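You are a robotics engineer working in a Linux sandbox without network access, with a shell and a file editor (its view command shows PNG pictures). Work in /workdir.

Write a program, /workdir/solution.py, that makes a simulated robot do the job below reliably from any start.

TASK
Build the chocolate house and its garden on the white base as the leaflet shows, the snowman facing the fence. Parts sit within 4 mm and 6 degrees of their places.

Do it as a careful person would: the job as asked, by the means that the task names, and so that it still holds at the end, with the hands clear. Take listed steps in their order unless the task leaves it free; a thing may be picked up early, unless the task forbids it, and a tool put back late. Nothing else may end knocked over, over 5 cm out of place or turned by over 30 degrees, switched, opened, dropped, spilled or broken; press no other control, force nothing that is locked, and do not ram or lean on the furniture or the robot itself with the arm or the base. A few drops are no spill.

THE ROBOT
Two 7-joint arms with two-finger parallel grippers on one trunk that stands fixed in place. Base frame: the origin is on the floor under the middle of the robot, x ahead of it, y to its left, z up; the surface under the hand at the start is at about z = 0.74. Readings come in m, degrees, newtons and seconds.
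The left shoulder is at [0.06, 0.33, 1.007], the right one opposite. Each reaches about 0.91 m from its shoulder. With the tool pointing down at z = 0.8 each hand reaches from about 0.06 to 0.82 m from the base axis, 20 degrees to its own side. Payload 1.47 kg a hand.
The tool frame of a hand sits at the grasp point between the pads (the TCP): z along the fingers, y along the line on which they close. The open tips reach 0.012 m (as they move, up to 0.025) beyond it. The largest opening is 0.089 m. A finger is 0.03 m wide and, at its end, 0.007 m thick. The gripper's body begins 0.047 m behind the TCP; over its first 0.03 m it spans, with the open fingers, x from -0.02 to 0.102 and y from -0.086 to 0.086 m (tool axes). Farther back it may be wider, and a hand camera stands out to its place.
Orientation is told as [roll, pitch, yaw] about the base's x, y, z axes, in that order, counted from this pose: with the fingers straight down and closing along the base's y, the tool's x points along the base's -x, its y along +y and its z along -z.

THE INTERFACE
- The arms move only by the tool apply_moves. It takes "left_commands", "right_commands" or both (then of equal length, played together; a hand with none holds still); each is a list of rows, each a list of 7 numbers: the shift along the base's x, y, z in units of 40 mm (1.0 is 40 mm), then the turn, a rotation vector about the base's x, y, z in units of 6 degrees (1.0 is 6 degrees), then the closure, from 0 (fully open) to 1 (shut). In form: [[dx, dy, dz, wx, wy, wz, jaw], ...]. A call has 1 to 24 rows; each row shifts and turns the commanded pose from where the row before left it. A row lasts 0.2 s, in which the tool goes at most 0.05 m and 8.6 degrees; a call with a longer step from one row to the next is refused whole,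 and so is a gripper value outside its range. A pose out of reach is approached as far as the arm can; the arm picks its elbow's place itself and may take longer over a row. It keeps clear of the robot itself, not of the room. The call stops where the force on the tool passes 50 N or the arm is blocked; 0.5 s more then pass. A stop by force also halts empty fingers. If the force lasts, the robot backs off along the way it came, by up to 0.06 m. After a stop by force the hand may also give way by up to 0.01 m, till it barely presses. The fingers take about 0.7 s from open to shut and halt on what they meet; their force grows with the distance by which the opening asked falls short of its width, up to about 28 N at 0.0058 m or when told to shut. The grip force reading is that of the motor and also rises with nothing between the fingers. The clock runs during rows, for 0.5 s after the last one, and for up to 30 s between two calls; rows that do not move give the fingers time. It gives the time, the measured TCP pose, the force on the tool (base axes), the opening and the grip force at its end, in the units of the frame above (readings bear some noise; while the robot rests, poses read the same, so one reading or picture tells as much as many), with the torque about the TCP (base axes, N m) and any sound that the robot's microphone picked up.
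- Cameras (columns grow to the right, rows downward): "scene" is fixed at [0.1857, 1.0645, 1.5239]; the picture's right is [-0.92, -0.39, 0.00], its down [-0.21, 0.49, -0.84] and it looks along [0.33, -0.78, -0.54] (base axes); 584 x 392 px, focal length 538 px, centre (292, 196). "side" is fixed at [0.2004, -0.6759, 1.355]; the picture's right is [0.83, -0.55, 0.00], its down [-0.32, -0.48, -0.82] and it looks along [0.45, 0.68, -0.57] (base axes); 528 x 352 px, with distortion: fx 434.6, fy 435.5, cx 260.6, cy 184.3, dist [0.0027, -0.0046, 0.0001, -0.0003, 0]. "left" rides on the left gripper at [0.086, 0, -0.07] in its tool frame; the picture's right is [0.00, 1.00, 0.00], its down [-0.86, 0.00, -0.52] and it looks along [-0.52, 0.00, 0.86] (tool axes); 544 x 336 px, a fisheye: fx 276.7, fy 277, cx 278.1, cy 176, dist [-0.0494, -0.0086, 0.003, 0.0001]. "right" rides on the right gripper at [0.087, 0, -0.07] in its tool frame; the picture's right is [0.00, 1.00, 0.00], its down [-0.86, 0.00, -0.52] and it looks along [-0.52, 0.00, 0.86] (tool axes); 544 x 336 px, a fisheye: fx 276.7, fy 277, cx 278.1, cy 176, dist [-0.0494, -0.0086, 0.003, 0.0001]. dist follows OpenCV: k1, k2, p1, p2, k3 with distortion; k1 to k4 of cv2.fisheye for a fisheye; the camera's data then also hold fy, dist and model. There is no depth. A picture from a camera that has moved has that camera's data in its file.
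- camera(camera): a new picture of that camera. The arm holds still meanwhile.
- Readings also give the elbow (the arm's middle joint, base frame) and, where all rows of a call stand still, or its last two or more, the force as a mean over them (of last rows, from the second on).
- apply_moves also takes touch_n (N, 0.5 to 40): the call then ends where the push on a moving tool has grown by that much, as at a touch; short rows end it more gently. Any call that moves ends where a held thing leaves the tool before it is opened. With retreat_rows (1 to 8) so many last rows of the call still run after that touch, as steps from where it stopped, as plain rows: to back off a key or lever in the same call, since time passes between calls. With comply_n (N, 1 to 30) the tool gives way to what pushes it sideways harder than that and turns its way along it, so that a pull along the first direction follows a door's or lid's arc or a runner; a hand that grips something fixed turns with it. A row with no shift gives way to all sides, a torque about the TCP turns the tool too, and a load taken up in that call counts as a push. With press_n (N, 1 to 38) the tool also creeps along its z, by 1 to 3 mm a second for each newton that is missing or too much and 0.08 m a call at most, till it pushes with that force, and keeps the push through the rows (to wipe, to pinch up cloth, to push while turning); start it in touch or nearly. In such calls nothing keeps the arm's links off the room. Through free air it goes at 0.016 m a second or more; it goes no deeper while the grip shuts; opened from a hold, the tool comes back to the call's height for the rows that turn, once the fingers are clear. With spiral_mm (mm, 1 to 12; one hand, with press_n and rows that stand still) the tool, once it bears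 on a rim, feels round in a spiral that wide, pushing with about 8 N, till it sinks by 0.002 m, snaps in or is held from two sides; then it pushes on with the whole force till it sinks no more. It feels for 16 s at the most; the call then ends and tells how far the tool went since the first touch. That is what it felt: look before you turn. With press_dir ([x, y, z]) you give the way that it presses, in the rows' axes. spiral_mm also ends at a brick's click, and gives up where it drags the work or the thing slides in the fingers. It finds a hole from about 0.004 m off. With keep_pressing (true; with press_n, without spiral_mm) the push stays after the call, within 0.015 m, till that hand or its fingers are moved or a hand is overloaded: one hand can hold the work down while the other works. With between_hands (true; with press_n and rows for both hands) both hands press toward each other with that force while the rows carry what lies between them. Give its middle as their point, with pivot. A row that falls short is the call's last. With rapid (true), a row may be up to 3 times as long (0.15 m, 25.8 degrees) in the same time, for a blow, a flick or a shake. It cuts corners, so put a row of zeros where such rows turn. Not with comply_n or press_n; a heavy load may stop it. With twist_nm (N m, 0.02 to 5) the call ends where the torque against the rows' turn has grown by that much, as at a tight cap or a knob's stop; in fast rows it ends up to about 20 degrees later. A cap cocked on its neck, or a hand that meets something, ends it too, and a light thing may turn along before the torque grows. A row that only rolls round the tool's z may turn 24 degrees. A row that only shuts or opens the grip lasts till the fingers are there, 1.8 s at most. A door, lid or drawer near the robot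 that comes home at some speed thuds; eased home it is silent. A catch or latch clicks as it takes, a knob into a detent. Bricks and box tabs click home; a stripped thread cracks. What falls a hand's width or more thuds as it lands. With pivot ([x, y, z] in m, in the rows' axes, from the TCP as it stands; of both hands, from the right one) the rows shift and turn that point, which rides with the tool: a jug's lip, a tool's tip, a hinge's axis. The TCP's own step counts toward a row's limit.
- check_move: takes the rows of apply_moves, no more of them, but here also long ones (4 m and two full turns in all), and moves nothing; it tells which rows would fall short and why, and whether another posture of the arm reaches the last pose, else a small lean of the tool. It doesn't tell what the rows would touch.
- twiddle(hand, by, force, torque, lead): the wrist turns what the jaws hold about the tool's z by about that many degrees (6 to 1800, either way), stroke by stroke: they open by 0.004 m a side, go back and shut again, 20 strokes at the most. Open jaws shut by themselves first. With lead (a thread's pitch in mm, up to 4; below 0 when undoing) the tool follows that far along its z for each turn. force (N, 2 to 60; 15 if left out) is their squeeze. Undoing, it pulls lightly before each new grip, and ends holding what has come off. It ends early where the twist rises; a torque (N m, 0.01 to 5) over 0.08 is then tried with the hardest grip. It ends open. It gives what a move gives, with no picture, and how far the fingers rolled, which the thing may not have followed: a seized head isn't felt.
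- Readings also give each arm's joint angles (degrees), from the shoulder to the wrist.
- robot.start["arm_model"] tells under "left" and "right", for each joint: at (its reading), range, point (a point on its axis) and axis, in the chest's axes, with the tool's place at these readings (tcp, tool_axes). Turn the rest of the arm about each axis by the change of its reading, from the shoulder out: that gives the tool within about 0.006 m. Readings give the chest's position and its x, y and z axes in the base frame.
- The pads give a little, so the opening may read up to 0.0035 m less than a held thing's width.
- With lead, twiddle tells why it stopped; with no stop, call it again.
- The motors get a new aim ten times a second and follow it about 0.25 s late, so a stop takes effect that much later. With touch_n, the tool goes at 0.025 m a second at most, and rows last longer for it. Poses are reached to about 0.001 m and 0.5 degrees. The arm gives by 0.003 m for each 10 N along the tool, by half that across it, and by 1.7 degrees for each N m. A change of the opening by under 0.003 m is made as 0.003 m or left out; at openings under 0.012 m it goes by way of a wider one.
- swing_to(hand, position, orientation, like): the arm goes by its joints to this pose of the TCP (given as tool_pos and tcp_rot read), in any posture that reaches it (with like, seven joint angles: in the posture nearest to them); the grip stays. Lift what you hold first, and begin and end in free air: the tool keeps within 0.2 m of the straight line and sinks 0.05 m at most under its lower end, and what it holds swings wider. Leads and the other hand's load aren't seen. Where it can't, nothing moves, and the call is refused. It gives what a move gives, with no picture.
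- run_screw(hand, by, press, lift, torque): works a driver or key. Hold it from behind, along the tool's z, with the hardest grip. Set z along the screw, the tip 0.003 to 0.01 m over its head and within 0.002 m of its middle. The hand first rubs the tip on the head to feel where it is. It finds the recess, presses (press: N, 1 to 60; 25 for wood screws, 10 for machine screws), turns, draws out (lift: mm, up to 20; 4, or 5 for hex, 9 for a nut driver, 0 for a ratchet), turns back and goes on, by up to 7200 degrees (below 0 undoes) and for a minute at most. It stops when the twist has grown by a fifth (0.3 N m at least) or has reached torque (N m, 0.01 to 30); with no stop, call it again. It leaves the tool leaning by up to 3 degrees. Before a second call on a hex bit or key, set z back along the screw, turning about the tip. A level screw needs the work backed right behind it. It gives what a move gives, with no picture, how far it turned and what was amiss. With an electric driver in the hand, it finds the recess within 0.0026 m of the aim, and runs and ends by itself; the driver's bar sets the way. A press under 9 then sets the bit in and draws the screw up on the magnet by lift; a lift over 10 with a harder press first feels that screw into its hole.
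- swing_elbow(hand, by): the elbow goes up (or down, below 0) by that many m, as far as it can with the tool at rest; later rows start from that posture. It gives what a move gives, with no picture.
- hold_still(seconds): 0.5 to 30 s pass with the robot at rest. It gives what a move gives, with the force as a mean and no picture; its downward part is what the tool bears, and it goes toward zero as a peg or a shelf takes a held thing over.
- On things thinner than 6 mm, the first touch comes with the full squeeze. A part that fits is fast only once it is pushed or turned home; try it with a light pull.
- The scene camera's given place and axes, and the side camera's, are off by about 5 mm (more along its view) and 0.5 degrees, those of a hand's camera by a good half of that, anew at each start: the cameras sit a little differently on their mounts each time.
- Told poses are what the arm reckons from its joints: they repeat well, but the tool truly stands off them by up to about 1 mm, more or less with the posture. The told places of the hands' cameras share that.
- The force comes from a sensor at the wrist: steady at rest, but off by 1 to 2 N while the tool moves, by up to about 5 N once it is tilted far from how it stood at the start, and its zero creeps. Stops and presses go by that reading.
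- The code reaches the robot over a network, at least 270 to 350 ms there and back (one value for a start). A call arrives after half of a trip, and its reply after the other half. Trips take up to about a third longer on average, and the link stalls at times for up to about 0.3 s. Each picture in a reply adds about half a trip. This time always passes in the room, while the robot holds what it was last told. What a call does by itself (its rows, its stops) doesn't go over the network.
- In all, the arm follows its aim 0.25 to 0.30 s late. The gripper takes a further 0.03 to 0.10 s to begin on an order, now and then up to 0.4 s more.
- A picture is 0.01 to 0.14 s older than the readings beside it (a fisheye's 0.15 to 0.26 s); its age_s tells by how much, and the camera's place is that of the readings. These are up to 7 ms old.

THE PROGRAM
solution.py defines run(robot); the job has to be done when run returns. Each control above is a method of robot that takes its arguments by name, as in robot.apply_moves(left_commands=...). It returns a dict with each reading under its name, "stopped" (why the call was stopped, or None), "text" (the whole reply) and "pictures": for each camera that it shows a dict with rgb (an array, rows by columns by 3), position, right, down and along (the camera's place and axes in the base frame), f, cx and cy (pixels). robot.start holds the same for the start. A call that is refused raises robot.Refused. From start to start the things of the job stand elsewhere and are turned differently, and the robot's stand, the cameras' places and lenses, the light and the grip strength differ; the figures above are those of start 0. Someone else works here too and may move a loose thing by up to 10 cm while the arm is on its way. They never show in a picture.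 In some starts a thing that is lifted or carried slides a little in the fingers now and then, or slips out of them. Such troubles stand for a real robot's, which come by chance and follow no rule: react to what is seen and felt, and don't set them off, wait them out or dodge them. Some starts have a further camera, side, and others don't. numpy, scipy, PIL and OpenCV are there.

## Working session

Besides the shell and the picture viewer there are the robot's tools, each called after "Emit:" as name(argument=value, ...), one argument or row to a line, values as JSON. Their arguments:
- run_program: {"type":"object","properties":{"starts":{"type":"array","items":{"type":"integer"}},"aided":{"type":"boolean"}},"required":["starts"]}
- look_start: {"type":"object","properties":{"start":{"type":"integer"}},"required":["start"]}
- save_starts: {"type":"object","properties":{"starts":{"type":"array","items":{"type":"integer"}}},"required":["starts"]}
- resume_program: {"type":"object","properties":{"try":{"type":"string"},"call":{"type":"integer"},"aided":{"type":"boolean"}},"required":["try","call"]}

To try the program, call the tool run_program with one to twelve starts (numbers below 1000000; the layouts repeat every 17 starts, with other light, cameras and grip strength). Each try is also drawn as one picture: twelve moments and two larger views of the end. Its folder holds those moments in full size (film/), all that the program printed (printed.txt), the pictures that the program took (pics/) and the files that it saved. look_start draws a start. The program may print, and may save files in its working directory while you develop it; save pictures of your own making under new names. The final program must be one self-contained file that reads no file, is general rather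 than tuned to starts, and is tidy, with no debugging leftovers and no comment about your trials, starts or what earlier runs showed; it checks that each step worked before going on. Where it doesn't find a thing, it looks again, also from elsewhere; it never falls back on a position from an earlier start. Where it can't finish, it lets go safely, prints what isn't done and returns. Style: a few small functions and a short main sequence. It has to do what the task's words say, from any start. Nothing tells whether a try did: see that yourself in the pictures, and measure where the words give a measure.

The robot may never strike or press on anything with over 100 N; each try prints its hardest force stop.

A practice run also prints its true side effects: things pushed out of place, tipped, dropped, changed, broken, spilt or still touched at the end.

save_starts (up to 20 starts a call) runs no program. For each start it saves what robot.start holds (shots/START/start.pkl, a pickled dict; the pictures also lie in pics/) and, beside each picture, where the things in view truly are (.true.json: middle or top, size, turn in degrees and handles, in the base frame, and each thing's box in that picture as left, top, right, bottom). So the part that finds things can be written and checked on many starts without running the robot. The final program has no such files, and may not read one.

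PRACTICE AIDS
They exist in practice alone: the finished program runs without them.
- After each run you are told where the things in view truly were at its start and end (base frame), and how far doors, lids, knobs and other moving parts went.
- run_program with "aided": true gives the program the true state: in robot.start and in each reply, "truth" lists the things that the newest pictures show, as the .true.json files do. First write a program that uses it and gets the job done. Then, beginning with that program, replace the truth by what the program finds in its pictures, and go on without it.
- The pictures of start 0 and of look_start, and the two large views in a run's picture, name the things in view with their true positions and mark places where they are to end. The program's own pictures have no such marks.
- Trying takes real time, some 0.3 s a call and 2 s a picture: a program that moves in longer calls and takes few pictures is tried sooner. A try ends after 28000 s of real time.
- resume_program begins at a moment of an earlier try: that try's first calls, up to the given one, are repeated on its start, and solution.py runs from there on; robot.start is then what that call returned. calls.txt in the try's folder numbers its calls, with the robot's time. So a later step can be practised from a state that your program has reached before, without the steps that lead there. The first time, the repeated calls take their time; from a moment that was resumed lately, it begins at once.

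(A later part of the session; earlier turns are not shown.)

```bash
cd /workdir; ls; wc -l src/*.py; ls dev; cat dev/build.sh
```

```text
__pycache__
dev
pics
runs
shots
solution.py
src
start0
v
  259 src/a_geometry.py
   70 src/b_kit.py
  420 src/c_vision.py
  236 src/d_arm.py
  123 src/e_parts.py
  203 src/f_scene.py
  171 src/g_plan.py
  251 src/h_job.py
 1733 total
ba.py
ba2.py
build.sh
cam.py
core.py
drop.py
e1.py
e2.py
e3.py
e4.py
e5.py
e6.py
e7.py
ed.py
hook.py
kin.py
lay.py
lg
lib0.py
limit.py
n_search.py
n_show.py
n_waf.py
py
show.py
src_013
src_018
src_019
src_020
t_base.py
t_col.py
t_dims.py
t_face.py
t_fall.py
t_fall2.py
t_fall3.py
t_find.py
t_hand.py
t_init.py
t_lie.py
t_lie2.py
t_marks.py
t_mem.py
t_p3.py
t_plan.py
t_rack.py
t_roof.py
t_search.py
t_slide.py
t_tray.py
t_waf.py
tools.py
v1.py
v2.py
v3.py
v4.py
v5.py
x1.py
x2.py
x3.py
x4.py
x5.py
x6.py
x_quick.py
#!/bin/bash
# usage: build.sh [extra files]
cd /workdir; cat src/*.py "$@" > solution.py; cat src/*.py > dev/core.py; python3 -m py_compile solution.py && wc -l solution.py
```

```bash
cd /workdir; cat src/a_geometry.py src/b_kit.py
```

```text
"""Build the chocolate house and its garden, in the order of the leaflet.

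Lengths are in mm, angles in degrees and poses are 4 x 4 matrices in the robot's base frame.
"""
import collections
import contextlib
import functools
import itertools

import cv2
import numpy as np
from numpy.linalg import inv, norm
from scipy import ndimage
from scipy.optimize import least_squares
from scipy.sparse.csgraph import dijkstra
from scipy.spatial import ConvexHull
from scipy.spatial.transform import Rotation


class Trouble(Exception):
    """A step did not work."""


class Lost(Trouble):
    """A thing is not where it was thought to be."""

    def __init__(self, thing):
        super().__init__(f"the {thing.name} is not where it was")
        self.thing = thing


# ---------------------------------------------------------------- poses

def shift(x=0.0, y=0.0, z=0.0):
    pose = np.eye(4)
    pose[:3, 3] = x, y, z
    return pose


def posed(shifts, turns):
    """The poses given by arrays of shifts and of rotation vectors."""
    poses = np.tile(np.eye(4), (*np.shape(turns)[:-1], 1, 1))
    poses[..., :3, 3] = shifts
    poses[..., :3, :3] = Rotation.from_rotvec(np.reshape(turns, (-1, 3)), True).as_matrix().reshape(*np.shape(turns), 3)
    return poses


def twist(step):
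    return posed(step[:3], step[3:6])


def untwist(pose):
    return np.r_[pose[:3, 3], Rotation.from_matrix(pose[:3, :3]).as_rotvec(degrees=True)]


def turn(axis, angle):
    return twist(angle * np.eye(6)[3 + "xyz".index(axis)])


def carry(pose, points):
    return points @ pose[:3, :3].T + pose[:3, 3]


def unit(vectors):
    return vectors / (norm(vectors, axis=-1, keepdims=True) + 1e-12)


def bearing(vector):
    return np.degrees(np.arctan2(vector[1], vector[0]))


def sine(angle):
    return np.sin(np.radians(angle))


def gap(start, goal):
    """Shift and turn from one pose to another, in the base's axes."""
    return np.r_[goal[:3, 3] - start[:3, 3], untwist(goal @ inv(start))[3:]]


def stepped(pose, step):
    """The pose shifted, and turned about its own origin, in the base's axes."""
    return shift(*pose[:3, 3]) @ twist(step) @ shift(*-pose[:3, 3]) @ pose


DOWN = turn("y", 180)


# ---------------------------------------------------------------- shapes

class Solid:
    """A convex solid: its bounding planes and points along its edges."""

    def __init__(self, corners, colour=None, spacing=2.5):
        self.corners, self.colour = np.array(corners, float), colour
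        hull = ConvexHull(self.corners)
        self.planes = np.unique(hull.equations.round(5), axis=0)
        self.middle = self.corners.mean(0)
        self.radius = norm(self.corners - self.middle, axis=1).max()
        edges = []
        for face, others in enumerate(hull.neighbors):
            for corner, other in enumerate(others):
                first, second = hull.equations[[face, other], :3]
                if face < other and first @ second < 0.9999:
                    a, b = self.corners[np.delete(hull.simplices[face], corner)]
                    edges += [[p, unit(b - a), first, second, first + second] for p in dots(a, b, spacing)]
        self.edges = np.array(edges)

    def entry(self, origin, rays):
        """How far along each unit ray the solid begins; infinite for a miss."""
        found, toward = np.full(len(rays), np.inf), self.middle - origin
        near = (rays @ toward) ** 2 > toward @ toward - self.radius ** 2
        if not near.any():
            return found
        slope = rays[near] @ self.planes[:, :3].T + 1e-12
        length = -(self.planes @ np.r_[origin, 1]) / slope
        enter = np.where(slope < 0, length, -np.inf).max(1)
        leave = np.where(slope > 0, length, np.inf).min(1)
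        found[near] = np.where((enter < leave) & (enter > 0), enter, np.inf)
        return found

    def depths(self, points):
        """How far each point lies outside; below zero within."""
        return (points @ self.planes[:, :3].T + self.planes[:, 3]).max(1)

    def distance(self, points, limit=30.0):
        return self.depths(points[norm(points - self.middle, axis=1) < self.radius + limit]).min(initial=limit)


class Shape:
    """Convex solids joined rigidly.

    Marks are edges drawn on a face; they stand in for the outline. A round shape names the axis it is round about."""

    def __init__(self, solids, marks=None, axis=None):
        self.solids, self.marks, self.axis = solids, marks, axis
        self.telling = np.array([name != axis for name in "xyz"])
        self.edges = np.concatenate([solid.edges for solid in solids])
        self.points, self.corners = self.edges[:, 0], np.concatenate([np.zeros((1, 3))] + [solid.corners for solid in solids])
        self.middle = np.array([0, 0, self.corners[:, 2].min() + self.corners[:, 2].max()]) / 2

    def spin(self, rotation):
        """A rotation, made about the shape's middle."""
        return shift(*self.middle) @ rotation @ shift(*-self.middle)


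class Thing:
    """A shape at a pose. It moves along with its carrier, if it has one."""

    def __init__(self, name, shape, pose=np.eye(4), carrier=None):
        self.name, self.shape, self.local, self.carrier = name, shape, pose, carrier
        self.upright = True

    @property
    def pose(self):
        return self.local if self.carrier is None else self.carrier.pose @ self.local

    @pose.setter
    def pose(self, pose):
        self.local = pose if self.carrier is None else inv(self.carrier.pose) @ pose

    @property
    def state(self):
        return self.carrier, self.local, self.upright

    @state.setter
    def state(self, state):
        self.carrier, self.local, self.upright = state

    @property
    def middle(self):
        return carry(self.pose, self.shape.middle)

    def put_on(self, carrier):
        pose = self.pose
        self.carrier = carrier
        self.pose = pose

    @property
    def level(self):
        """Whether it stands upright or lies flat."""
        return self.upright or abs(self.pose[2, :3]).max() > 0.99999

    def spans(self, doubt):
        """How far it may be off along and about its own axes."""
        up = np.array([0, 0, 1]) if self.upright else abs(self.pose[2, :3]).round()
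        moving, turning = (1 - up, up / 2) if self.level else np.ones((2, 3))
        return doubt * np.r_[moving, turning * self.shape.telling]

    def at(self, pose):
        return Thing(self.name, self.shape, pose)

    def entry(self, origin, rays):
        local = inv(self.pose)
        origin, rays = carry(local, origin), rays @ local[:3, :3].T
        return np.min([solid.entry(origin, rays) for solid in self.shape.solids], axis=0)

    def distance(self, other):
        """The clearance to another thing, up to 30 mm; below zero where they overlap."""
        found = []
        for a, b in ((self, other), (other, self)):
            points = carry(inv(a.pose) @ b.pose, b.shape.points)
            found += [solid.distance(points) for solid in a.shape.solids]
        return min(found)

    def sinks_into(self, other):
        """Whether it reaches well into another thing, other than by one of its openings."""
        points, marks = carry(inv(other.pose) @ self.pose, self.shape.points), other.shape.marks
        sunk = points[np.min([solid.depths(points) for solid in other.shape.solids], axis=0) < -3]
        if marks is None:
            return len(sunk) > 0
        nearest = marks[norm(sunk[:, None] - marks[:, 0], axis=2).argmin(1)]
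        return (((sunk - nearest[:, 0]) * nearest[:, 4])[:, :2].sum(1) < -3).any()


def dots(a, b, spacing):
    count = max(1, round(norm(b - a) / spacing))
    return a + (np.arange(count)[:, None] + 0.5) / count * (b - a)


def box(xs, ys, zs, colour=None, spacing=2.5):
    return Solid(list(itertools.product(xs, ys, zs)), colour, spacing)


def plate(outline, colour, thickness=7.0, x=0.0):
    """A convex outline in x and z, given thickness along y."""
    return Solid([(x + u, y, v) for u, v in outline for y in (-thickness / 2, thickness / 2)], colour)


def mirrored(half):
    return half + [(-u, v) for u, v in half if u]


def turned(profile, colour, sides=20):
    """A convex profile of (radius, z) swept round the z axis."""
    angles = np.arange(sides) * 2 * np.pi / sides
    return Solid([(r * np.cos(a), r * np.sin(a), z) for r, z in profile for a in angles], colour)


def ball(radius, height, colour, top=80):
    angles = np.radians(np.linspace(-80, top, 11))
    return turned([(radius * np.cos(a), height + radius * np.sin(a)) for a in angles], colour)


def rim(corners, z, spacing=3.0):
    """Edge marks round a level polygon; the dark side is to the left of its course."""
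    corners = np.array([(x, y, z) for x, y in corners], float)
    up, marks = np.array([0.0, 0.0, 1.0]), []
    for a, b in zip(corners, np.roll(corners, -1, axis=0)):
        marks += [[p, unit(b - a), up, -up, np.cross(up, unit(b - a))] for p in dots(a, b, spacing)]
    return np.array(marks)


def oblong(x, y, half_x, half_y):
    return [(x - half_x, y - half_y), (x + half_x, y - half_y), (x + half_x, y + half_y), (x - half_x, y + half_y)]


def circle(x, y, radius, sides=16):
    return [(x + radius * np.cos(a), y + radius * np.sin(a)) for a in np.arange(sides) * 2 * np.pi / sides]


# ---------------------------------------------------------------- the kit
# A part's origin is the middle of its foot. The base's origin is the middle of its top, with the fence toward -y.

BOARD, SOCKET = 16.0, 10.0
SLOPE = np.degrees(np.arctan(0.75))


def openings(slots, holes=()):
    """Marks round the slots (middle and half sizes) and the holes (middle and radius) of a board."""
    return np.concatenate([rim(oblong(*slot), 0) for slot in slots] + [rim(circle(*hole), 0) for hole in holes])


def scallop(x, y):
    """Marks along both sides of an arc of icing on a roof."""
    return np.concatenate([rim([(x + (6.7 + side) * sine(90 + angle), y - np.sign(side) * (9.7 + side) * sine(angle))
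                                for angle in range(-60, 61, 24)], 11, 5)[:5] for side in (1.2, -1.2)])


SLAB = box((-130, 130), (-90, 90), (-BOARD, 0), "white", 5)
BASE = Shape([SLAB], np.r_[SLAB.edges[SLAB.edges[:, 0, 2] > -0.1], openings(
    [(0, -24.5, 50.35, 3.85), (0, 68.5, 50.35, 3.85), (-46.5, 22, 3.85, 40.85), (46.5, 22, 3.85, 40.85),
     (0, -34.5, 14.35, 3.85), (-101, 45, 9.35, 3.85), (101, 45, 9.35, 3.85), (-80, -74, 35.35, 3.85),
     (80, -74, 35.35, 3.85)], [(97, -25, 6.45), (-26, -74, 5.45), (26, -74, 5.45)])])
RACK = Shape([box((-68, 68), (-102, 102), (-BOARD, 0), spacing=8)], openings(
    [(0, 84, 50.35, 3.85), (0, 42, 50.35, 3.85), (0, 0, 40.85, 3.85), (0, -42, 40.85, 3.85), (0, -84, 14.35, 3.85)]))
TRAY = Shape([box((-95, 95), (-108, 96), (-BOARD, 0), spacing=8)], openings(
    [(-47, 77, 9.35, 3.85), (47, 77, 9.35, 3.85), (-47, 33, 35.35, 3.85), (47, 33, 35.35, 3.85)],
    [(-72, -19, 5.45), (-26, -19, 5.45), (22, -19, 6.45), (72, -19, 4.3)]))
GABLE = Shape([plate(mirrored([(50, 0), (50, 62.5), (0, 100)]), "brown")]
              + [plate([(side * u, v) for u, v in outline], "brown") for side in (-1, 1) for outline in
                 ([(50, 50), (58.5, 50), (57, 57.3), (50, 62.5)], [(58.5, 50), (65.4, 60), (61.2, 62.9), (57, 57.3)])])
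WALL = Shape([plate(mirrored([(40.5, 0), (40.5, 61)]), "brown")])
DOOR = Shape([plate(mirrored([(14, 0)] + circle(0, 42, 14)[:4] + [(0, 56)]), "red")])
ROOF = Shape([box((-34, 34), (-61, 61), (3.7, 10.7), "dark"), plate([(20, 10.7), (0, 31), (-20, 10.7)], "brown", 24)])
ICING = Shape(ROOF.solids, np.concatenate([scallop(x, side * y) for x in (-26.7, -8.6, 9.5, 25.6)
                                           for y in (29.4, 49.1) for side in (-1, 1)]))
WAFER = Shape([Solid([(x, y, z) for x in (-60, 60) for y, z in circle(0, 6.5, 6.5, 20)], "striped")], axis="x")
TREE = Shape([plate(mirrored(half), "green") for half in
              ([(9, 0), (9, 18)], [(25, 18), (12, 42)], [(19, 42), (8, 63)], [(13.5, 63), (0, 88)])])
BALL = np.array([0.0, 0.0, 23.0])
BODY = Shape([ball(17.7, BALL[2], "cream", 66), turned([(6, 0), (6, 7)], "cream")], axis="z")
HEAD = Shape([ball(12, 18.3, "hatted"), turned([(3.5, 0), (3.5, 8)], None), turned([(12.5, 28), (12.5, 30)], "dark"),
              turned([(8, 30), (8, 41)], "dark"),
              Solid([(x, 11, z) for x, z in circle(0, 18.3, 2, 8)] + [(0, 20, 18.3)], None, 1)], axis="z")
STICK = Shape([turned([(5, 0), (5, 60)], "candy")], axis="z")
FENCE = Shape([plate(mirrored([(7, 0), (7, 33), (0, 40)]), "orange", x=x) for x in range(-28, 29, 14)])
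BEYOND = Shape([box((-2000, 2000), (-2000, 2000), (-1000, 0), spacing=4000)])


@functools.lru_cache(None)
def hand_shape(opening):
    """The gripper with its camera and wrist, in the tool's frame."""
    half = opening / 2
    tip = fingertip(opening)
    finger = [(half, tip), (half + 7, tip), (half + 32, tip - 59), (half + 26, tip - 68), (half, tip - 45)]
    knuckle = [(half + 32, tip - 59), (60 + 0.31 * opening, -42 - 0.28 * opening), (62, -85), (20, -80)]
    solids = [Solid([(x, side * y, z) for x in (-width, width) for y, z in outline], spacing=4)
              for side in (-1, 1) for outline, width in ((finger, 15.5), (knuckle, 9))]
    body = [(x, y, z) for xs, half_y, z in (((-22, 30), 42, -47), ((-34, 38), 52, -62), ((-45, 45), 52, -270))
            for x in xs for y in (-half_y, half_y)]
    camera = [(x, y, z) for x, z in ((74, -78), (90, -58), (112, -80), (45, -140), (35, -125)) for y in (-15, 15)]
    return Shape(solids + [Solid(body, spacing=6), Solid(camera, spacing=5),
                           box((-64, -34), (-20, 20), (-125, -78), spacing=5)])


def fingertip(opening):
    """How far the tips reach beyond the TCP; the fingers ride on a parallelogram."""
    return np.sqrt(55 ** 2 - (opening / 2 - 9) ** 2) - 29.9
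```

```bash
cd /workdir; cat src/c_vision.py
```

```text
# ---------------------------------------------------------------- seeing

WORKSPACE = np.float32(np.moveaxis(np.mgrid[280:860:6, -560:561:6, 3:112:6], 0, -1))

# Brightness, redness and blueness on a log scale against the table's wood, with their spread.
TONES = {"wood": ((0, 0, 0), (0.35, 0.05, 0.06)), "board": ((-0.15, 0.1, -0.1), (0.35, 0.05, 0.06)),
         "white": ((0.5, -0.14, 0.2), (0.35, 0.04, 0.05)), "cream": ((0.3, -0.09, 0.08), (0.3, 0.035, 0.05)),
         "brown": ((-0.7, 0.25, -0.08), (0.3, 0.08, 0.09)), "dark": ((-1.1, 0.12, 0.1), (0.33, 0.09, 0.08)),
         "red": ((-0.4, 0.65, 0.2), (0.4, 0.2, 0.12)), "green": ((-0.6, -0.5, -0.32), (0.4, 0.17, 0.14)),
         "orange": ((-0.35, 0.28, -0.42), (0.35, 0.12, 0.11)), "candy": ((0.05, 0.15, 0.2), (0.35, 0.14, 0.08))}
AKIN = {"brown": "dark", "dark": "brown", "candy": "red", "hatted": "dark"}


def sample(image, pixels):
    pixels = pixels.astype(np.float32)
    return cv2.remap(image, pixels[..., 0], pixels[..., 1], cv2.INTER_CUBIC, borderMode=cv2.BORDER_REPLICATE)


def halved(image):
    """Every other pixel of every other row, in one line."""
    return image[:-1:2, :-1:2].reshape(-1, *image.shape[2:])


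def stripes(brightness, colour):
    """The bands of a picture along which dark spots of a colour take turns with light ones."""
    dark, light = ((3 * cv2.morphologyEx(brightness, peaks, np.ones((size, size))) - 0.4).clip(0, 1)
                   for peaks, size in ((cv2.MORPH_BLACKHAT, 7), (cv2.MORPH_TOPHAT, 13)))
    return np.minimum(*[4 * cv2.morphologyEx(cv2.GaussianBlur(spots, (0, 0), 1.2), cv2.MORPH_CLOSE, np.ones((11, 11)))
                        for spots in (dark * colour, light)]).clip(0, 1)


def told_camera(picture):
    pose = shift(*1000 * np.array(picture["position"]))
    pose[:3, :3] = Rotation.from_matrix(np.array([picture[k] for k in ("right", "down", "along")]).T).as_matrix()
    return pose


class View:
    """A picture from a hand's fisheye camera, with that hand in the way."""

    def __init__(self, picture, camera, hand):
        self.rgb = np.asarray(picture["rgb"], np.float32)
        self.focal = np.array([picture["f"], picture.get("fy", picture["f"])])
        self.centre = np.array([picture["cx"], picture["cy"]])
        self.lens = np.r_[np.array(picture["dist"])[3::-1], 1.0]
        self.camera, self.hand = camera, hand
        lit = (cv2.blur(self.rgb.max(2), (3, 3)) > 9).astype(np.uint8)
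        self.field = cv2.erode(cv2.fillConvexPoly(0 * lit, cv2.convexHull(cv2.findNonZero(lit)), 1),
                               np.ones((9, 9), np.uint8), borderValue=0)
        self.clear = self.without(self.field, [Thing("fingers", Shape(hand.shape.solids[:4]), hand.pose)])

    def pixels(self, points):
        local = (points - self.camera[:3, 3]) @ self.camera[:3, :3]
        angle = np.minimum(np.arctan2(norm(local[..., :2], axis=-1), local[..., 2]), 1.5)
        return unit(local[..., :2]) * (angle * np.polyval(self.lens, angle ** 2))[..., None] * self.focal + self.centre

    def rays(self):
        """The direction in which each pixel of the halved picture looks."""
        spread = (halved(np.indices(self.field.T.shape).T) - self.centre) / self.focal
        angles = np.linspace(0, 1.5, 200)
        angle = np.interp(norm(spread, axis=1), angles * np.polyval(self.lens, angles ** 2), angles)
        return np.c_[unit(spread) * np.sin(angle)[:, None], np.cos(angle)] @ self.camera[:3, :3].T

    def without(self, mask, things):
        """A mask of the picture with some things cut out."""
        mask = mask.copy()
        for thing in things:
            for solid in thing.shape.solids:
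                cv2.fillConvexPoly(mask, cv2.convexHull(np.int32(self.pixels(carry(thing.pose, solid.edges[:, 0])))), 0)
        return mask

    @staticmethod
    def shows(pixels, mask):
        column, row = np.clip(pixels.round().astype(int), 0, np.array(mask.shape[::-1]) - 1).T
        return mask[row, column].T > 0

    def colours(self, points, others):
        """The colour at each of an array of points; nan where the point is hidden."""
        pixels, sight = self.pixels(points.reshape(-1, 3)), points.reshape(-1, 3) - self.camera[:3, 3]
        seen, rays, far = self.shows(pixels, self.clear), unit(sight), norm(sight, axis=1)
        for other in others:
            seen &= other.entry(self.camera[:3, 3], rays) > far - 1
        colours = sample(self.rgb, pixels.reshape(len(points), -1, 2)).clip(0).reshape(-1, 3)
        return np.where(seen[:, None], colours, np.nan).reshape(points.shape)

    def tones(self, table):
        """For each colour of the kit, how much each pixel of the halved picture looks like it, next to the table's wood."""
        level = np.log(cv2.GaussianBlur(self.rgb, (0, 0), 0.8) + 8)
        tone = np.dstack([level.mean(2), level[..., 0] - level[..., 1], level[..., 2] - level[..., 1]])
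        wood = self.pixels(WORKSPACE[:, :, 0] + (0, 0, table))
        tone = (tone - np.median(sample(tone, wood)[self.shows(wood, self.clear)], axis=0))[:-1:2, :-1:2]
        near = {name: np.exp(-0.5 * (((tone - mean) / spread) ** 2).sum(2)) for name, (mean, spread) in TONES.items()}
        total = sum(near.values()) + 0.003
        like = {name: np.float32(value / total) for name, value in near.items()}
        return {**like, "hatted": like["cream"], "striped": stripes(np.float32(tone[..., 0]), like["brown"])
                * (like["board"] + like["brown"] + like["orange"])}

    def outline(self, thing, others):
        """The points of a thing's outline that the picture should show, with the direction out of the thing."""
        eye = self.camera[:3, 3]
        edges = thing.shape.edges if thing.shape.marks is None else thing.shape.marks
        points = carry(thing.pose, edges[:, 0])
        tangent, first, second, outward = np.moveaxis(edges[:, 1:] @ thing.pose[:3, :3].T, 1, 0)
        sight = points - eye
        normal = unit(np.cross(tangent, sight))
        normal *= np.sign((normal * outward).sum(1))[:, None]
        keep = ((first * sight).sum(1) * (second * sight).sum(1) < 0) & self.shows(self.pixels(points), self.field)
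        keep &= norm(np.cross(tangent, unit(sight)), axis=1) > 0.25
        points, normal, sight = points[keep], normal[keep], sight[keep]
        depth = norm(sight, axis=1)
        inner, outer = (unit(unit(sight) + side * 1.5 / self.focal[0] * normal) for side in (-1, 1))
        seen = np.ones(len(points), bool)
        if thing.shape.marks is None:
            seen = np.isinf(thing.entry(eye, outer))
        for other in [self.hand] + others:
            if other is not thing:
                seen &= (other.entry(eye, inner) > depth - 1) & (other.entry(eye, outer) > depth - 1)
        return points[seen], normal[seen]


class Trace:
    """The strength of edges found across the outline of a thing in one view."""
    STEP = 0.25

    def __init__(self, view, thing, others, reach):
        self.view = view
        self.points, normal = view.outline(thing, others)
        self.start = view.pixels(self.points)
        along = unit(view.pixels(self.points + 0.1 * unit(np.cross(normal, self.points - view.camera[:3, 3])))
                     - self.start)
        self.across = along[:, ::-1] * (1, -1)
        self.across *= np.sign(((view.pixels(self.points + 0.1 * normal) - self.start) * self.across).sum(1))[:, None]
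        self.offsets = np.arange(-reach - 2, reach + 2.01, self.STEP)
        self.strength = np.zeros((len(self.points), len(self.offsets)))
        if len(self.points):
            line = self.start[:, None] + self.offsets[:, None] * self.across[:, None]
            profile = sum(sample(view.rgb, line + k * along[:, None]) for k in (-1, 0, 1)) / 3
            slope = ndimage.gaussian_filter1d(profile, 2.5, axis=1, order=1) / self.STEP
            strength = norm(slope, axis=2) if thing.shape.marks is None else np.maximum(-slope.sum(2) / 1.73, 0)
            self.strength = strength / (norm(profile, axis=2).mean(1, keepdims=True) + 60)

    def moved(self, change):
        """How many pixels each point goes across its edge when the things are moved."""
        return ((self.view.pixels(carry(change, self.points)) - self.start) * self.across).sum(1)

    def nearest(self, expected):
        """The offset of the clear edge closest to the expected one; nan where there is none."""
        before, here, after = self.strength[:, :-2], self.strength[:, 1:-1], self.strength[:, 2:]
        peak = (here > before) & (here >= after) & (here > 0.018)
        peak &= here > 0.45 * ndimage.maximum_filter1d(here, 13, axis=1)
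        place = self.offsets[1:-1] + self.STEP * 0.5 * (before - after) / np.minimum(before - 2 * here + after, -1e-9)
        miss = np.where(peak, abs(place - expected[:, None]), np.inf)
        return np.where(peak.any(1), place[np.arange(len(place)), miss.argmin(1)], np.nan)


def best_trial(traces, slopes, spans):
    """The step that lays the outline on the most edges, sought on ever finer grids."""
    count = int(min(15, 7000 ** (1 / len(spans)))) | 1
    grid = np.array(list(itertools.product(np.linspace(-1, 1, count), repeat=len(spans))))
    rows = np.arange(0, len(slopes), 1 + len(slopes) // 400)
    strength, slopes = np.concatenate([trace.strength for trace in traces])[rows], slopes[rows]
    best = np.zeros(len(spans))
    for zoom in (1.0, 0.3):
        blur = max(1.0, zoom * np.median(norm(slopes * spans, axis=1)) / count / Trace.STEP)
        score = ndimage.gaussian_filter1d(strength / (strength + 0.04), blur, axis=1)
        score -= score.mean(1, keepdims=True)
        trials = best + zoom * spans * grid
        best = trials[sum(np.interp(trials @ slope, traces[0].offsets, row, 0, 0) for slope, row in zip(slopes, score)).argmax()]
    return best


def fit(thing, views, others, spans, traced=None):
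    """Move a thing so that its outline, or that of what it carries, lies on the pictures' edges.

    spans holds how far it may be off along and about its own axes. Returns the share of the outline that is met."""
    spans = np.array(spans, float)
    free = np.flatnonzero(spans)
    total, share = np.zeros(len(free)), 0.0

    def change(step):
        return thing.pose @ twist(step @ np.eye(6)[free]) @ inv(thing.pose)

    for stage in range(3):
        traces = [Trace(view, part, others, 3 if stage else 16) for view in views for part in traced or [thing]]
        slopes = np.array([np.concatenate([trace.moved(change(0.01 * axis)) for trace in traces]) / 0.01
                           for axis in np.eye(len(free))]).T
        if len(slopes) < 12:
            return 0.0
        step = np.r_[np.zeros(len(free)) if stage else best_trial(traces, slopes, spans[free]), 0.0]
        slopes = np.c_[slopes, np.ones(len(slopes))]
        ends = np.cumsum([len(trace.points) for trace in traces])[:-1]
        prior = np.diag(np.r_[1 / spans[free] ** 2, 10.0])
        for scale in (1.5, 1.0, 0.7, 0.5, 0.5):
            expected = slopes @ step
            found = np.concatenate([t.nearest(e) for t, e in zip(traces, np.split(expected, ends))])
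            miss = np.nan_to_num(found - expected, nan=99.0)
            weighted = slopes.T / (1 + (miss / scale) ** 2) ** 2
            step += np.linalg.solve(weighted @ slopes + prior, weighted @ miss - prior @ (step + np.r_[total, 0]))
        thing.pose, total, share = change(step[:-1]) @ thing.pose, total + step[:-1], np.mean(abs(miss) < 0.8)
    return share


class Evidence:
    """Where a view shows some colours, as far as the known things don't account for them."""

    def __init__(self, view, colours, known, table):
        self.view, self.rows, self.columns = view, *(side // 2 for side in view.field.shape)
        rays, tones, maps = view.rays(), view.tones(table), []
        self.depth = np.float32(np.min([thing.entry(view.camera[:3, 3], rays) for thing in known], axis=0)) + 2
        for colour in colours:
            akin = AKIN.get(colour, colour)
            alike = [Thing(thing.name, Shape([solid]), thing.pose) for thing in known for solid in thing.shape.solids
                     if solid.colour in (colour, akin)]
            fresh = halved(cv2.erode(view.without(np.ones_like(view.clear), alike), np.ones((3, 3))))
            like = tones[colour] + 0.7 * tones[akin] * (akin != colour)
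            like = cv2.morphologyEx(like, cv2.MORPH_CLOSE, np.ones((3, 3))).ravel()
            maps.append(np.float32([like * fresh, 1 - like * (1 - fresh)]) * halved(view.clear))
        self.maps, angles = np.concatenate(maps, axis=1), np.linspace(0.01, 1.2, 50)
        self.scale = np.float32(np.polyfit(np.cos(angles), angles * np.polyval(view.lens, angles ** 2) / np.sin(angles), 3))

    def shown(self, points, colours, poses):
        """For points that ride with each of a stack of poses: how much they show their colours, and how much they count."""
        local = np.float32(inv(self.view.camera) @ poses)[:, :3]
        x, y, z = np.moveaxis(local[..., :3] @ points.T + local[..., 3:], 1, 0)
        far = np.sqrt(x * x + y * y + z * z)
        scale = np.polyval(self.scale, (z / far).clip(0)) / far
        (fx, fy), (cx, cy) = np.float32([self.view.focal, self.view.centre + 1]) / 2
        pixel = (np.int32((y * scale * fy + cy).clip(0, self.rows - 1)) * self.columns
                 + np.int32((x * scale * fx + cx).clip(0, self.columns - 1)))
        return self.maps[:, pixel + len(self.depth) * colours] * ((far < self.depth[pixel]) * (300 / far.clip(200)) ** 2)


class Search:
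    """A search for a thing, or for what it carries, by its colours."""

    def __init__(self, thing, traced, views, known, table):
        self.shape, self.table, self.random = thing.shape, table, np.random.default_rng(0)
        self.colours = sorted({solid.colour for part in traced for solid in part.shape.solids} - {None})
        self.evidence = [Evidence(view, self.colours, known, table) for view in views]
        skin, fringe = zip(*(self.probes(part, inv(thing.pose) @ part.pose, -np.inf if part is thing else SOCKET)
                             for part in traced))
        self.skin, self.fringe = self.evenly(sum(skin, []), 300), self.evenly(sum(fringe, []), 150)
        self.middle = self.skin[0].mean(0)
        self.floors = [other for other in known if other.shape in (BASE, RACK, TRAY, BEYOND)]

    def probes(self, part, pose, lowest):
        """Points on a part's skin and just beyond its edges, each with two normals and the number of its colour."""
        solids, skin, fringe = part.shape.solids, [], []
        cloud = self.random.uniform(part.shape.corners.min(0), part.shape.corners.max(0), (12000, 3))
        for solid in filter(lambda solid: solid.colour, solids):
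            points = cloud[abs(solid.depths(cloud) + 1) < 0.7]
            normals = solid.planes[(points @ solid.planes[:, :3].T + solid.planes[:, 3]).argmax(1), :3]
            beyond = solid.edges[:, 0] + 5 * unit(solid.edges[:, 4])
            for group, at, first, second in ((skin, points, normals, normals), (fringe, beyond, *solid.edges[:, 2:4].swapaxes(0, 1))):
                free = np.min([other.depths(at + first + second) for other in solids], axis=0) > 0
                rows = np.c_[carry(pose, at), first @ pose[:3, :3].T, second @ pose[:3, :3].T]
                group.extend((*row, self.colours.index(solid.colour)) for row in rows[free & (at[:, 2] > lowest)])
        return skin, fringe

    def evenly(self, probes, count):
        """Some of the probes, in such an order that the first few are evenly spread too."""
        probes = np.float32(self.random.permutation(probes)[:4000])
        marks, chosen, apart = probes[:, :3] + 3 * probes[:, 3:6], [0], np.inf
        while len(chosen) < count:
            apart = np.minimum(apart, norm(marks - marks[chosen[-1]], axis=1))
            chosen.append(apart.argmax())
        return *np.split(probes[chosen, :9], 3, axis=1), np.int32(probes[chosen, 9])

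    def scores(self, poses, thinning=1):
        """For a stack of poses, how well the thing's image covers the colours, and what share of it shows them."""
        (points, normals, _, colours), (beyond, first, second, tints) = (
            [column[:len(column) // thinning] for column in probes] for probes in (self.skin, self.fringe))
        total = hits = size = 0
        for evidence in self.evidence:
            toward = np.float32(unit((inv(poses) @ evidence.view.camera[:, 3])[:, :3] - self.middle))
            hit, count = (evidence.shown(points, colours, poses) * (4 * toward @ normals.T).clip(0)).mean(2)
            rim = (toward @ first.T) * (toward @ second.T) < 0.08
            spilt, seen = (evidence.shown(beyond, tints, poses) * rim).mean(2)
            total += hit - 0.5 * (count - hit) - 0.8 * count * spilt / (seen + 0.01)
            hits, size = hits + hit, size + count
        for floor in self.floors:
            local = np.float32(inv(floor.pose) @ poses)[:, :3]
            low, high = np.float32([floor.shape.corners.min(0) + 1, floor.shape.corners.max(0) - 1])[..., None]
            places = local[..., :3] @ points[points[:, 2] > min(SOCKET, 0.6 * self.middle[2])][:40].T + local[..., 3:]
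            total -= size * ((low < places) & (places < high)).all(1).mean(1)
        return total, hits / (size + 0.1)

    def seeds(self, tilts, levels, count):
        """Poses that have a point of the skin where its colour shows, each with one of these tilts and levels."""
        cells, random = WORKSPACE.reshape(-1, 3) + np.float32((0, 0, self.table)), self.random
        chosen = random.integers(len(self.skin[0]), size=count)
        points, colours, anchors = self.skin[0][chosen], self.skin[3][chosen], np.zeros((count, 3))
        for colour in set(colours):
            hit, weight = sum(evidence.shown(cells, colour, np.eye(4)[None])[:, 0] for evidence in self.evidence)
            chance = np.float64(hit / (weight + 0.5)) ** 4 + 1e-12
            anchors[colours == colour] = random.choice(cells, sum(colours == colour), p=chance / chance.sum())
        poses = posed(0, np.outer(random.uniform(0, 360, count), (0, 0, 1))) @ random.choice(tilts, count)
        poses[:, :3, 3] = anchors - (poses[:, :3, :3] @ points[..., None])[..., 0]
        poses[:, 2, 3] = self.table + random.choice(levels, count) - (poses[:, 2, :3] @ self.shape.corners.T).min(1)
        return poses

    def middles(self, poses):
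        return poses[..., :3, :] @ np.r_[self.middle, 1]

    def climb(self, poses, free):
        """Improve the best of some poses by ever finer trials, along and about the base's free axes."""
        def tried(steps, thinning):
            trials = posed(self.middles(poses)[:, None] + steps[..., :3], steps[..., 3:]) @ (
                posed(-self.middles(poses), 0 * steps[:, 0, 3:]) @ poses)[:, None]
            return trials, self.scores(trials.reshape(-1, 4, 4), thinning)[0].reshape(len(poses), -1)

        scores = np.concatenate([self.scores(some, 4)[0] for some in np.array_split(poses, len(poses) // 600 + 1)])
        reach = np.repeat((0.7, 90 / norm(self.skin[0] - self.middle, axis=1).max()), 3) * free
        for spread, count in zip((9, 7, 5, 4, 3, 2, 2, 1.2, 1), np.geomspace(len(poses) / 250, 6, 9).round()):
            poses, thinning = poses[spread_out(self.middles(poses), scores, count, count // 3)], 1 + (spread > 3)
            steps = spread * reach * self.random.normal(size=(len(poses), 50, 6)) * (np.arange(50) > 0)[:, None]
            best = np.take_along_axis(steps, np.argsort(-tried(steps, thinning)[1])[:, :8, None], 1)
            trials, scores = tried(best.cumsum(1) / np.arange(1, 9)[:, None], thinning)
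            poses, scores = trials[np.arange(len(poses)), scores.argmax(1)], scores.max(1)
        return poses[scores > 0.4 * scores.max()]


def spread_out(places, scores, count, crowd):
    """The numbers of the places that score best, with no more than a crowd of them close together."""
    chosen = []
    for index in np.argsort(-scores):
        if len(chosen) < count and (norm(places[chosen] - places[index], axis=1) < 30).sum() < crowd:
            chosen.append(index)
    return chosen


def face_icing(thing, views, others, icing, flip, across):
    """Flip a model, or leave it, so that its lines of icing lie on the white in the pictures."""
    def brightness(pose):
        colours = np.concatenate([view.colours(carry(pose, icing), others) for view in views]).mean(1)
        return np.nansum(colours) / (np.isfinite(colours).sum() + 1)

    thing.pose = max(thing.pose, thing.pose @ flip, key=lambda pose: max(brightness(pose @ slip) for slip in across))
    return True


def face_roof(roof, views, others):
    """The scallops on a roof bulge toward its eave."""
    scallops = ICING.marks[:, 0] - 1.2 * ICING.marks[:, 4]
    return face_icing(roof, views, others, scallops, turn("z", 180), [shift(x) for x in np.arange(-3, 3.1, 0.5)])


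def face_wall(wall, views, others):
    """The windows of a side wall lie above its middle."""
    bars = np.array([(x, y, z) for x in np.r_[-27:-8, 9:28] for y in (-4, 4) for z in (22, 33, 44)])
    slips = [shift(0, 0, z) for z in (-0.7, 0, 0.7)]
    return wall.upright or face_icing(wall, views, others, bars, WALL.spin(turn("y", 180)), slips)


def face_stick(stick, views, others):
    """Either end of a stick may be its foot."""
    if stick.pose[2, 2] < -0.3:
        stick.pose = stick.pose @ STICK.spin(turn("x", 180))
    return True


def face_body(body, views, others):
    """Roll a fallen body's model, so that its hole lies on the dark spot and its peg on what is coloured like the ball."""
    if body.upright:
        return True
    centre = carry(body.pose, BALL)
    yaws, tilts = (posed(0, turns) for turns in (np.outer(range(0, 360, 4), (0, 0, 1)), np.outer(np.r_[0, 55:181:3], (1, 0, 0))))
    turns = (yaws[:, None] @ tilts).reshape(-1, 4, 4)
    rings = np.array([[(x, y, z) for x, y in circle(0, 0, radius, 8)] for radius, z in ((2, 16.8), (7, 16.8), (4, -21), (9, -22))])
    points = centre + np.einsum("nij,rpj->nrpi", turns[:, :3, :3], rings)
    score = 0.1 * turns[:, :3, 2] @ body.pose[:3, 2]
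    for view in views:
        toward = unit(view.camera[:3, 3] - centre)
        level = np.log(view.colours(points, [other for other in others if other is not body]) + 8)
        bright = level.mean(3)
        facing = turns[:, :3, 2] @ toward
        score += np.nan_to_num((bright[:, 1].min(1) - bright[:, 0].mean(1)).clip(-0.1, 0.5) - 0.1) * (3 * facing - 0.9).clip(0, 1)
        hue = level - bright[..., None]
        if np.isfinite(bright[facing > 0.5, 1]).any():
            alike = np.exp(-(norm(hue - np.nanmedian(hue[facing > 0.5, 1], axis=(0, 1)), axis=3) / 0.06) ** 2)
            score += 0.8 * np.nan_to_num(alike[:, 2].mean(1) - alike[:, 3].mean(1)) * (abs(facing) < 0.6)
    if turns[score.argmax(), :3, 2] @ body.pose[:3, 2] < sine(75) or body.pose[2, 2] > sine(39):
        body.pose = shift(*centre) @ turns[score.argmax()] @ shift(*-BALL)
    return True


def face_wafer(wafer, views, others):
    """Slide a wafer's model along to where the first view shows its six stripes, and then to where its ends are."""
    along = np.arange(-180, 181)
    toward = unit((carry(inv(wafer.pose), views[0].camera[:3, 3]) - WAFER.middle) * (0, 1, 1))
    line = carry(wafer.pose, np.outer(along, (1, 0, 0)) + WAFER.middle + 6.5 * toward)
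    level = np.log(views[0].colours(line, [])[:, 1] + 8)
    dark = np.nan_to_num(np.minimum(np.roll(level, 9), np.roll(level, -9)) - level).clip(0, 0.3) / 0.3
    striped = np.mean([np.roll(ndimage.gaussian_filter1d(dark, 2), x) for x in range(-49, 47, 19)], axis=0)
    if striped.max() > max(0.5, striped[abs(along) < 12].max() + 0.08):
        wafer.pose = wafer.pose @ shift(along[striped.argmax()])
        fit(wafer, views, others, (8, 0, 0, 0, 0, 0))
    return striped.max() > 0.4


def face_head(head, views, others):
    """Turn the head's model so that its nose lies on the orange in the pictures, or else points away unseen."""
    if not head.upright:
        return False
    yaws = np.arange(360)
    strip = np.array([(x, y, 18.3) for x in (0, -4, 4) for y in np.arange(13, 18.1)])
    points = np.array([carry(head.pose @ turn("z", yaw), strip) for yaw in yaws])
    hiding = [Thing("skull", Shape(HEAD.solids[:-1]), head.pose)] + [other for other in others if other is not head]
    score = 0.0
    for view in views:
        level = np.log(view.colours(points, hiding) + 8).reshape(len(yaws), 3, -1, 3)
        orange = level[..., 0] - level[..., 2]
        score += np.nan_to_num(orange[:, 0] - np.fmax(orange[:, 1], orange[:, 2])).mean(1)
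    score = ndimage.gaussian_filter1d(score, 2, mode="wrap")
    seen = score.max() > 0.2
    behind = bearing(carry(inv(head.pose), np.mean([view.camera[:3, 3] for view in views], axis=0))) + 90
    head.pose = head.pose @ turn("z", yaws[score.argmax()] if seen else behind)
    return seen
```

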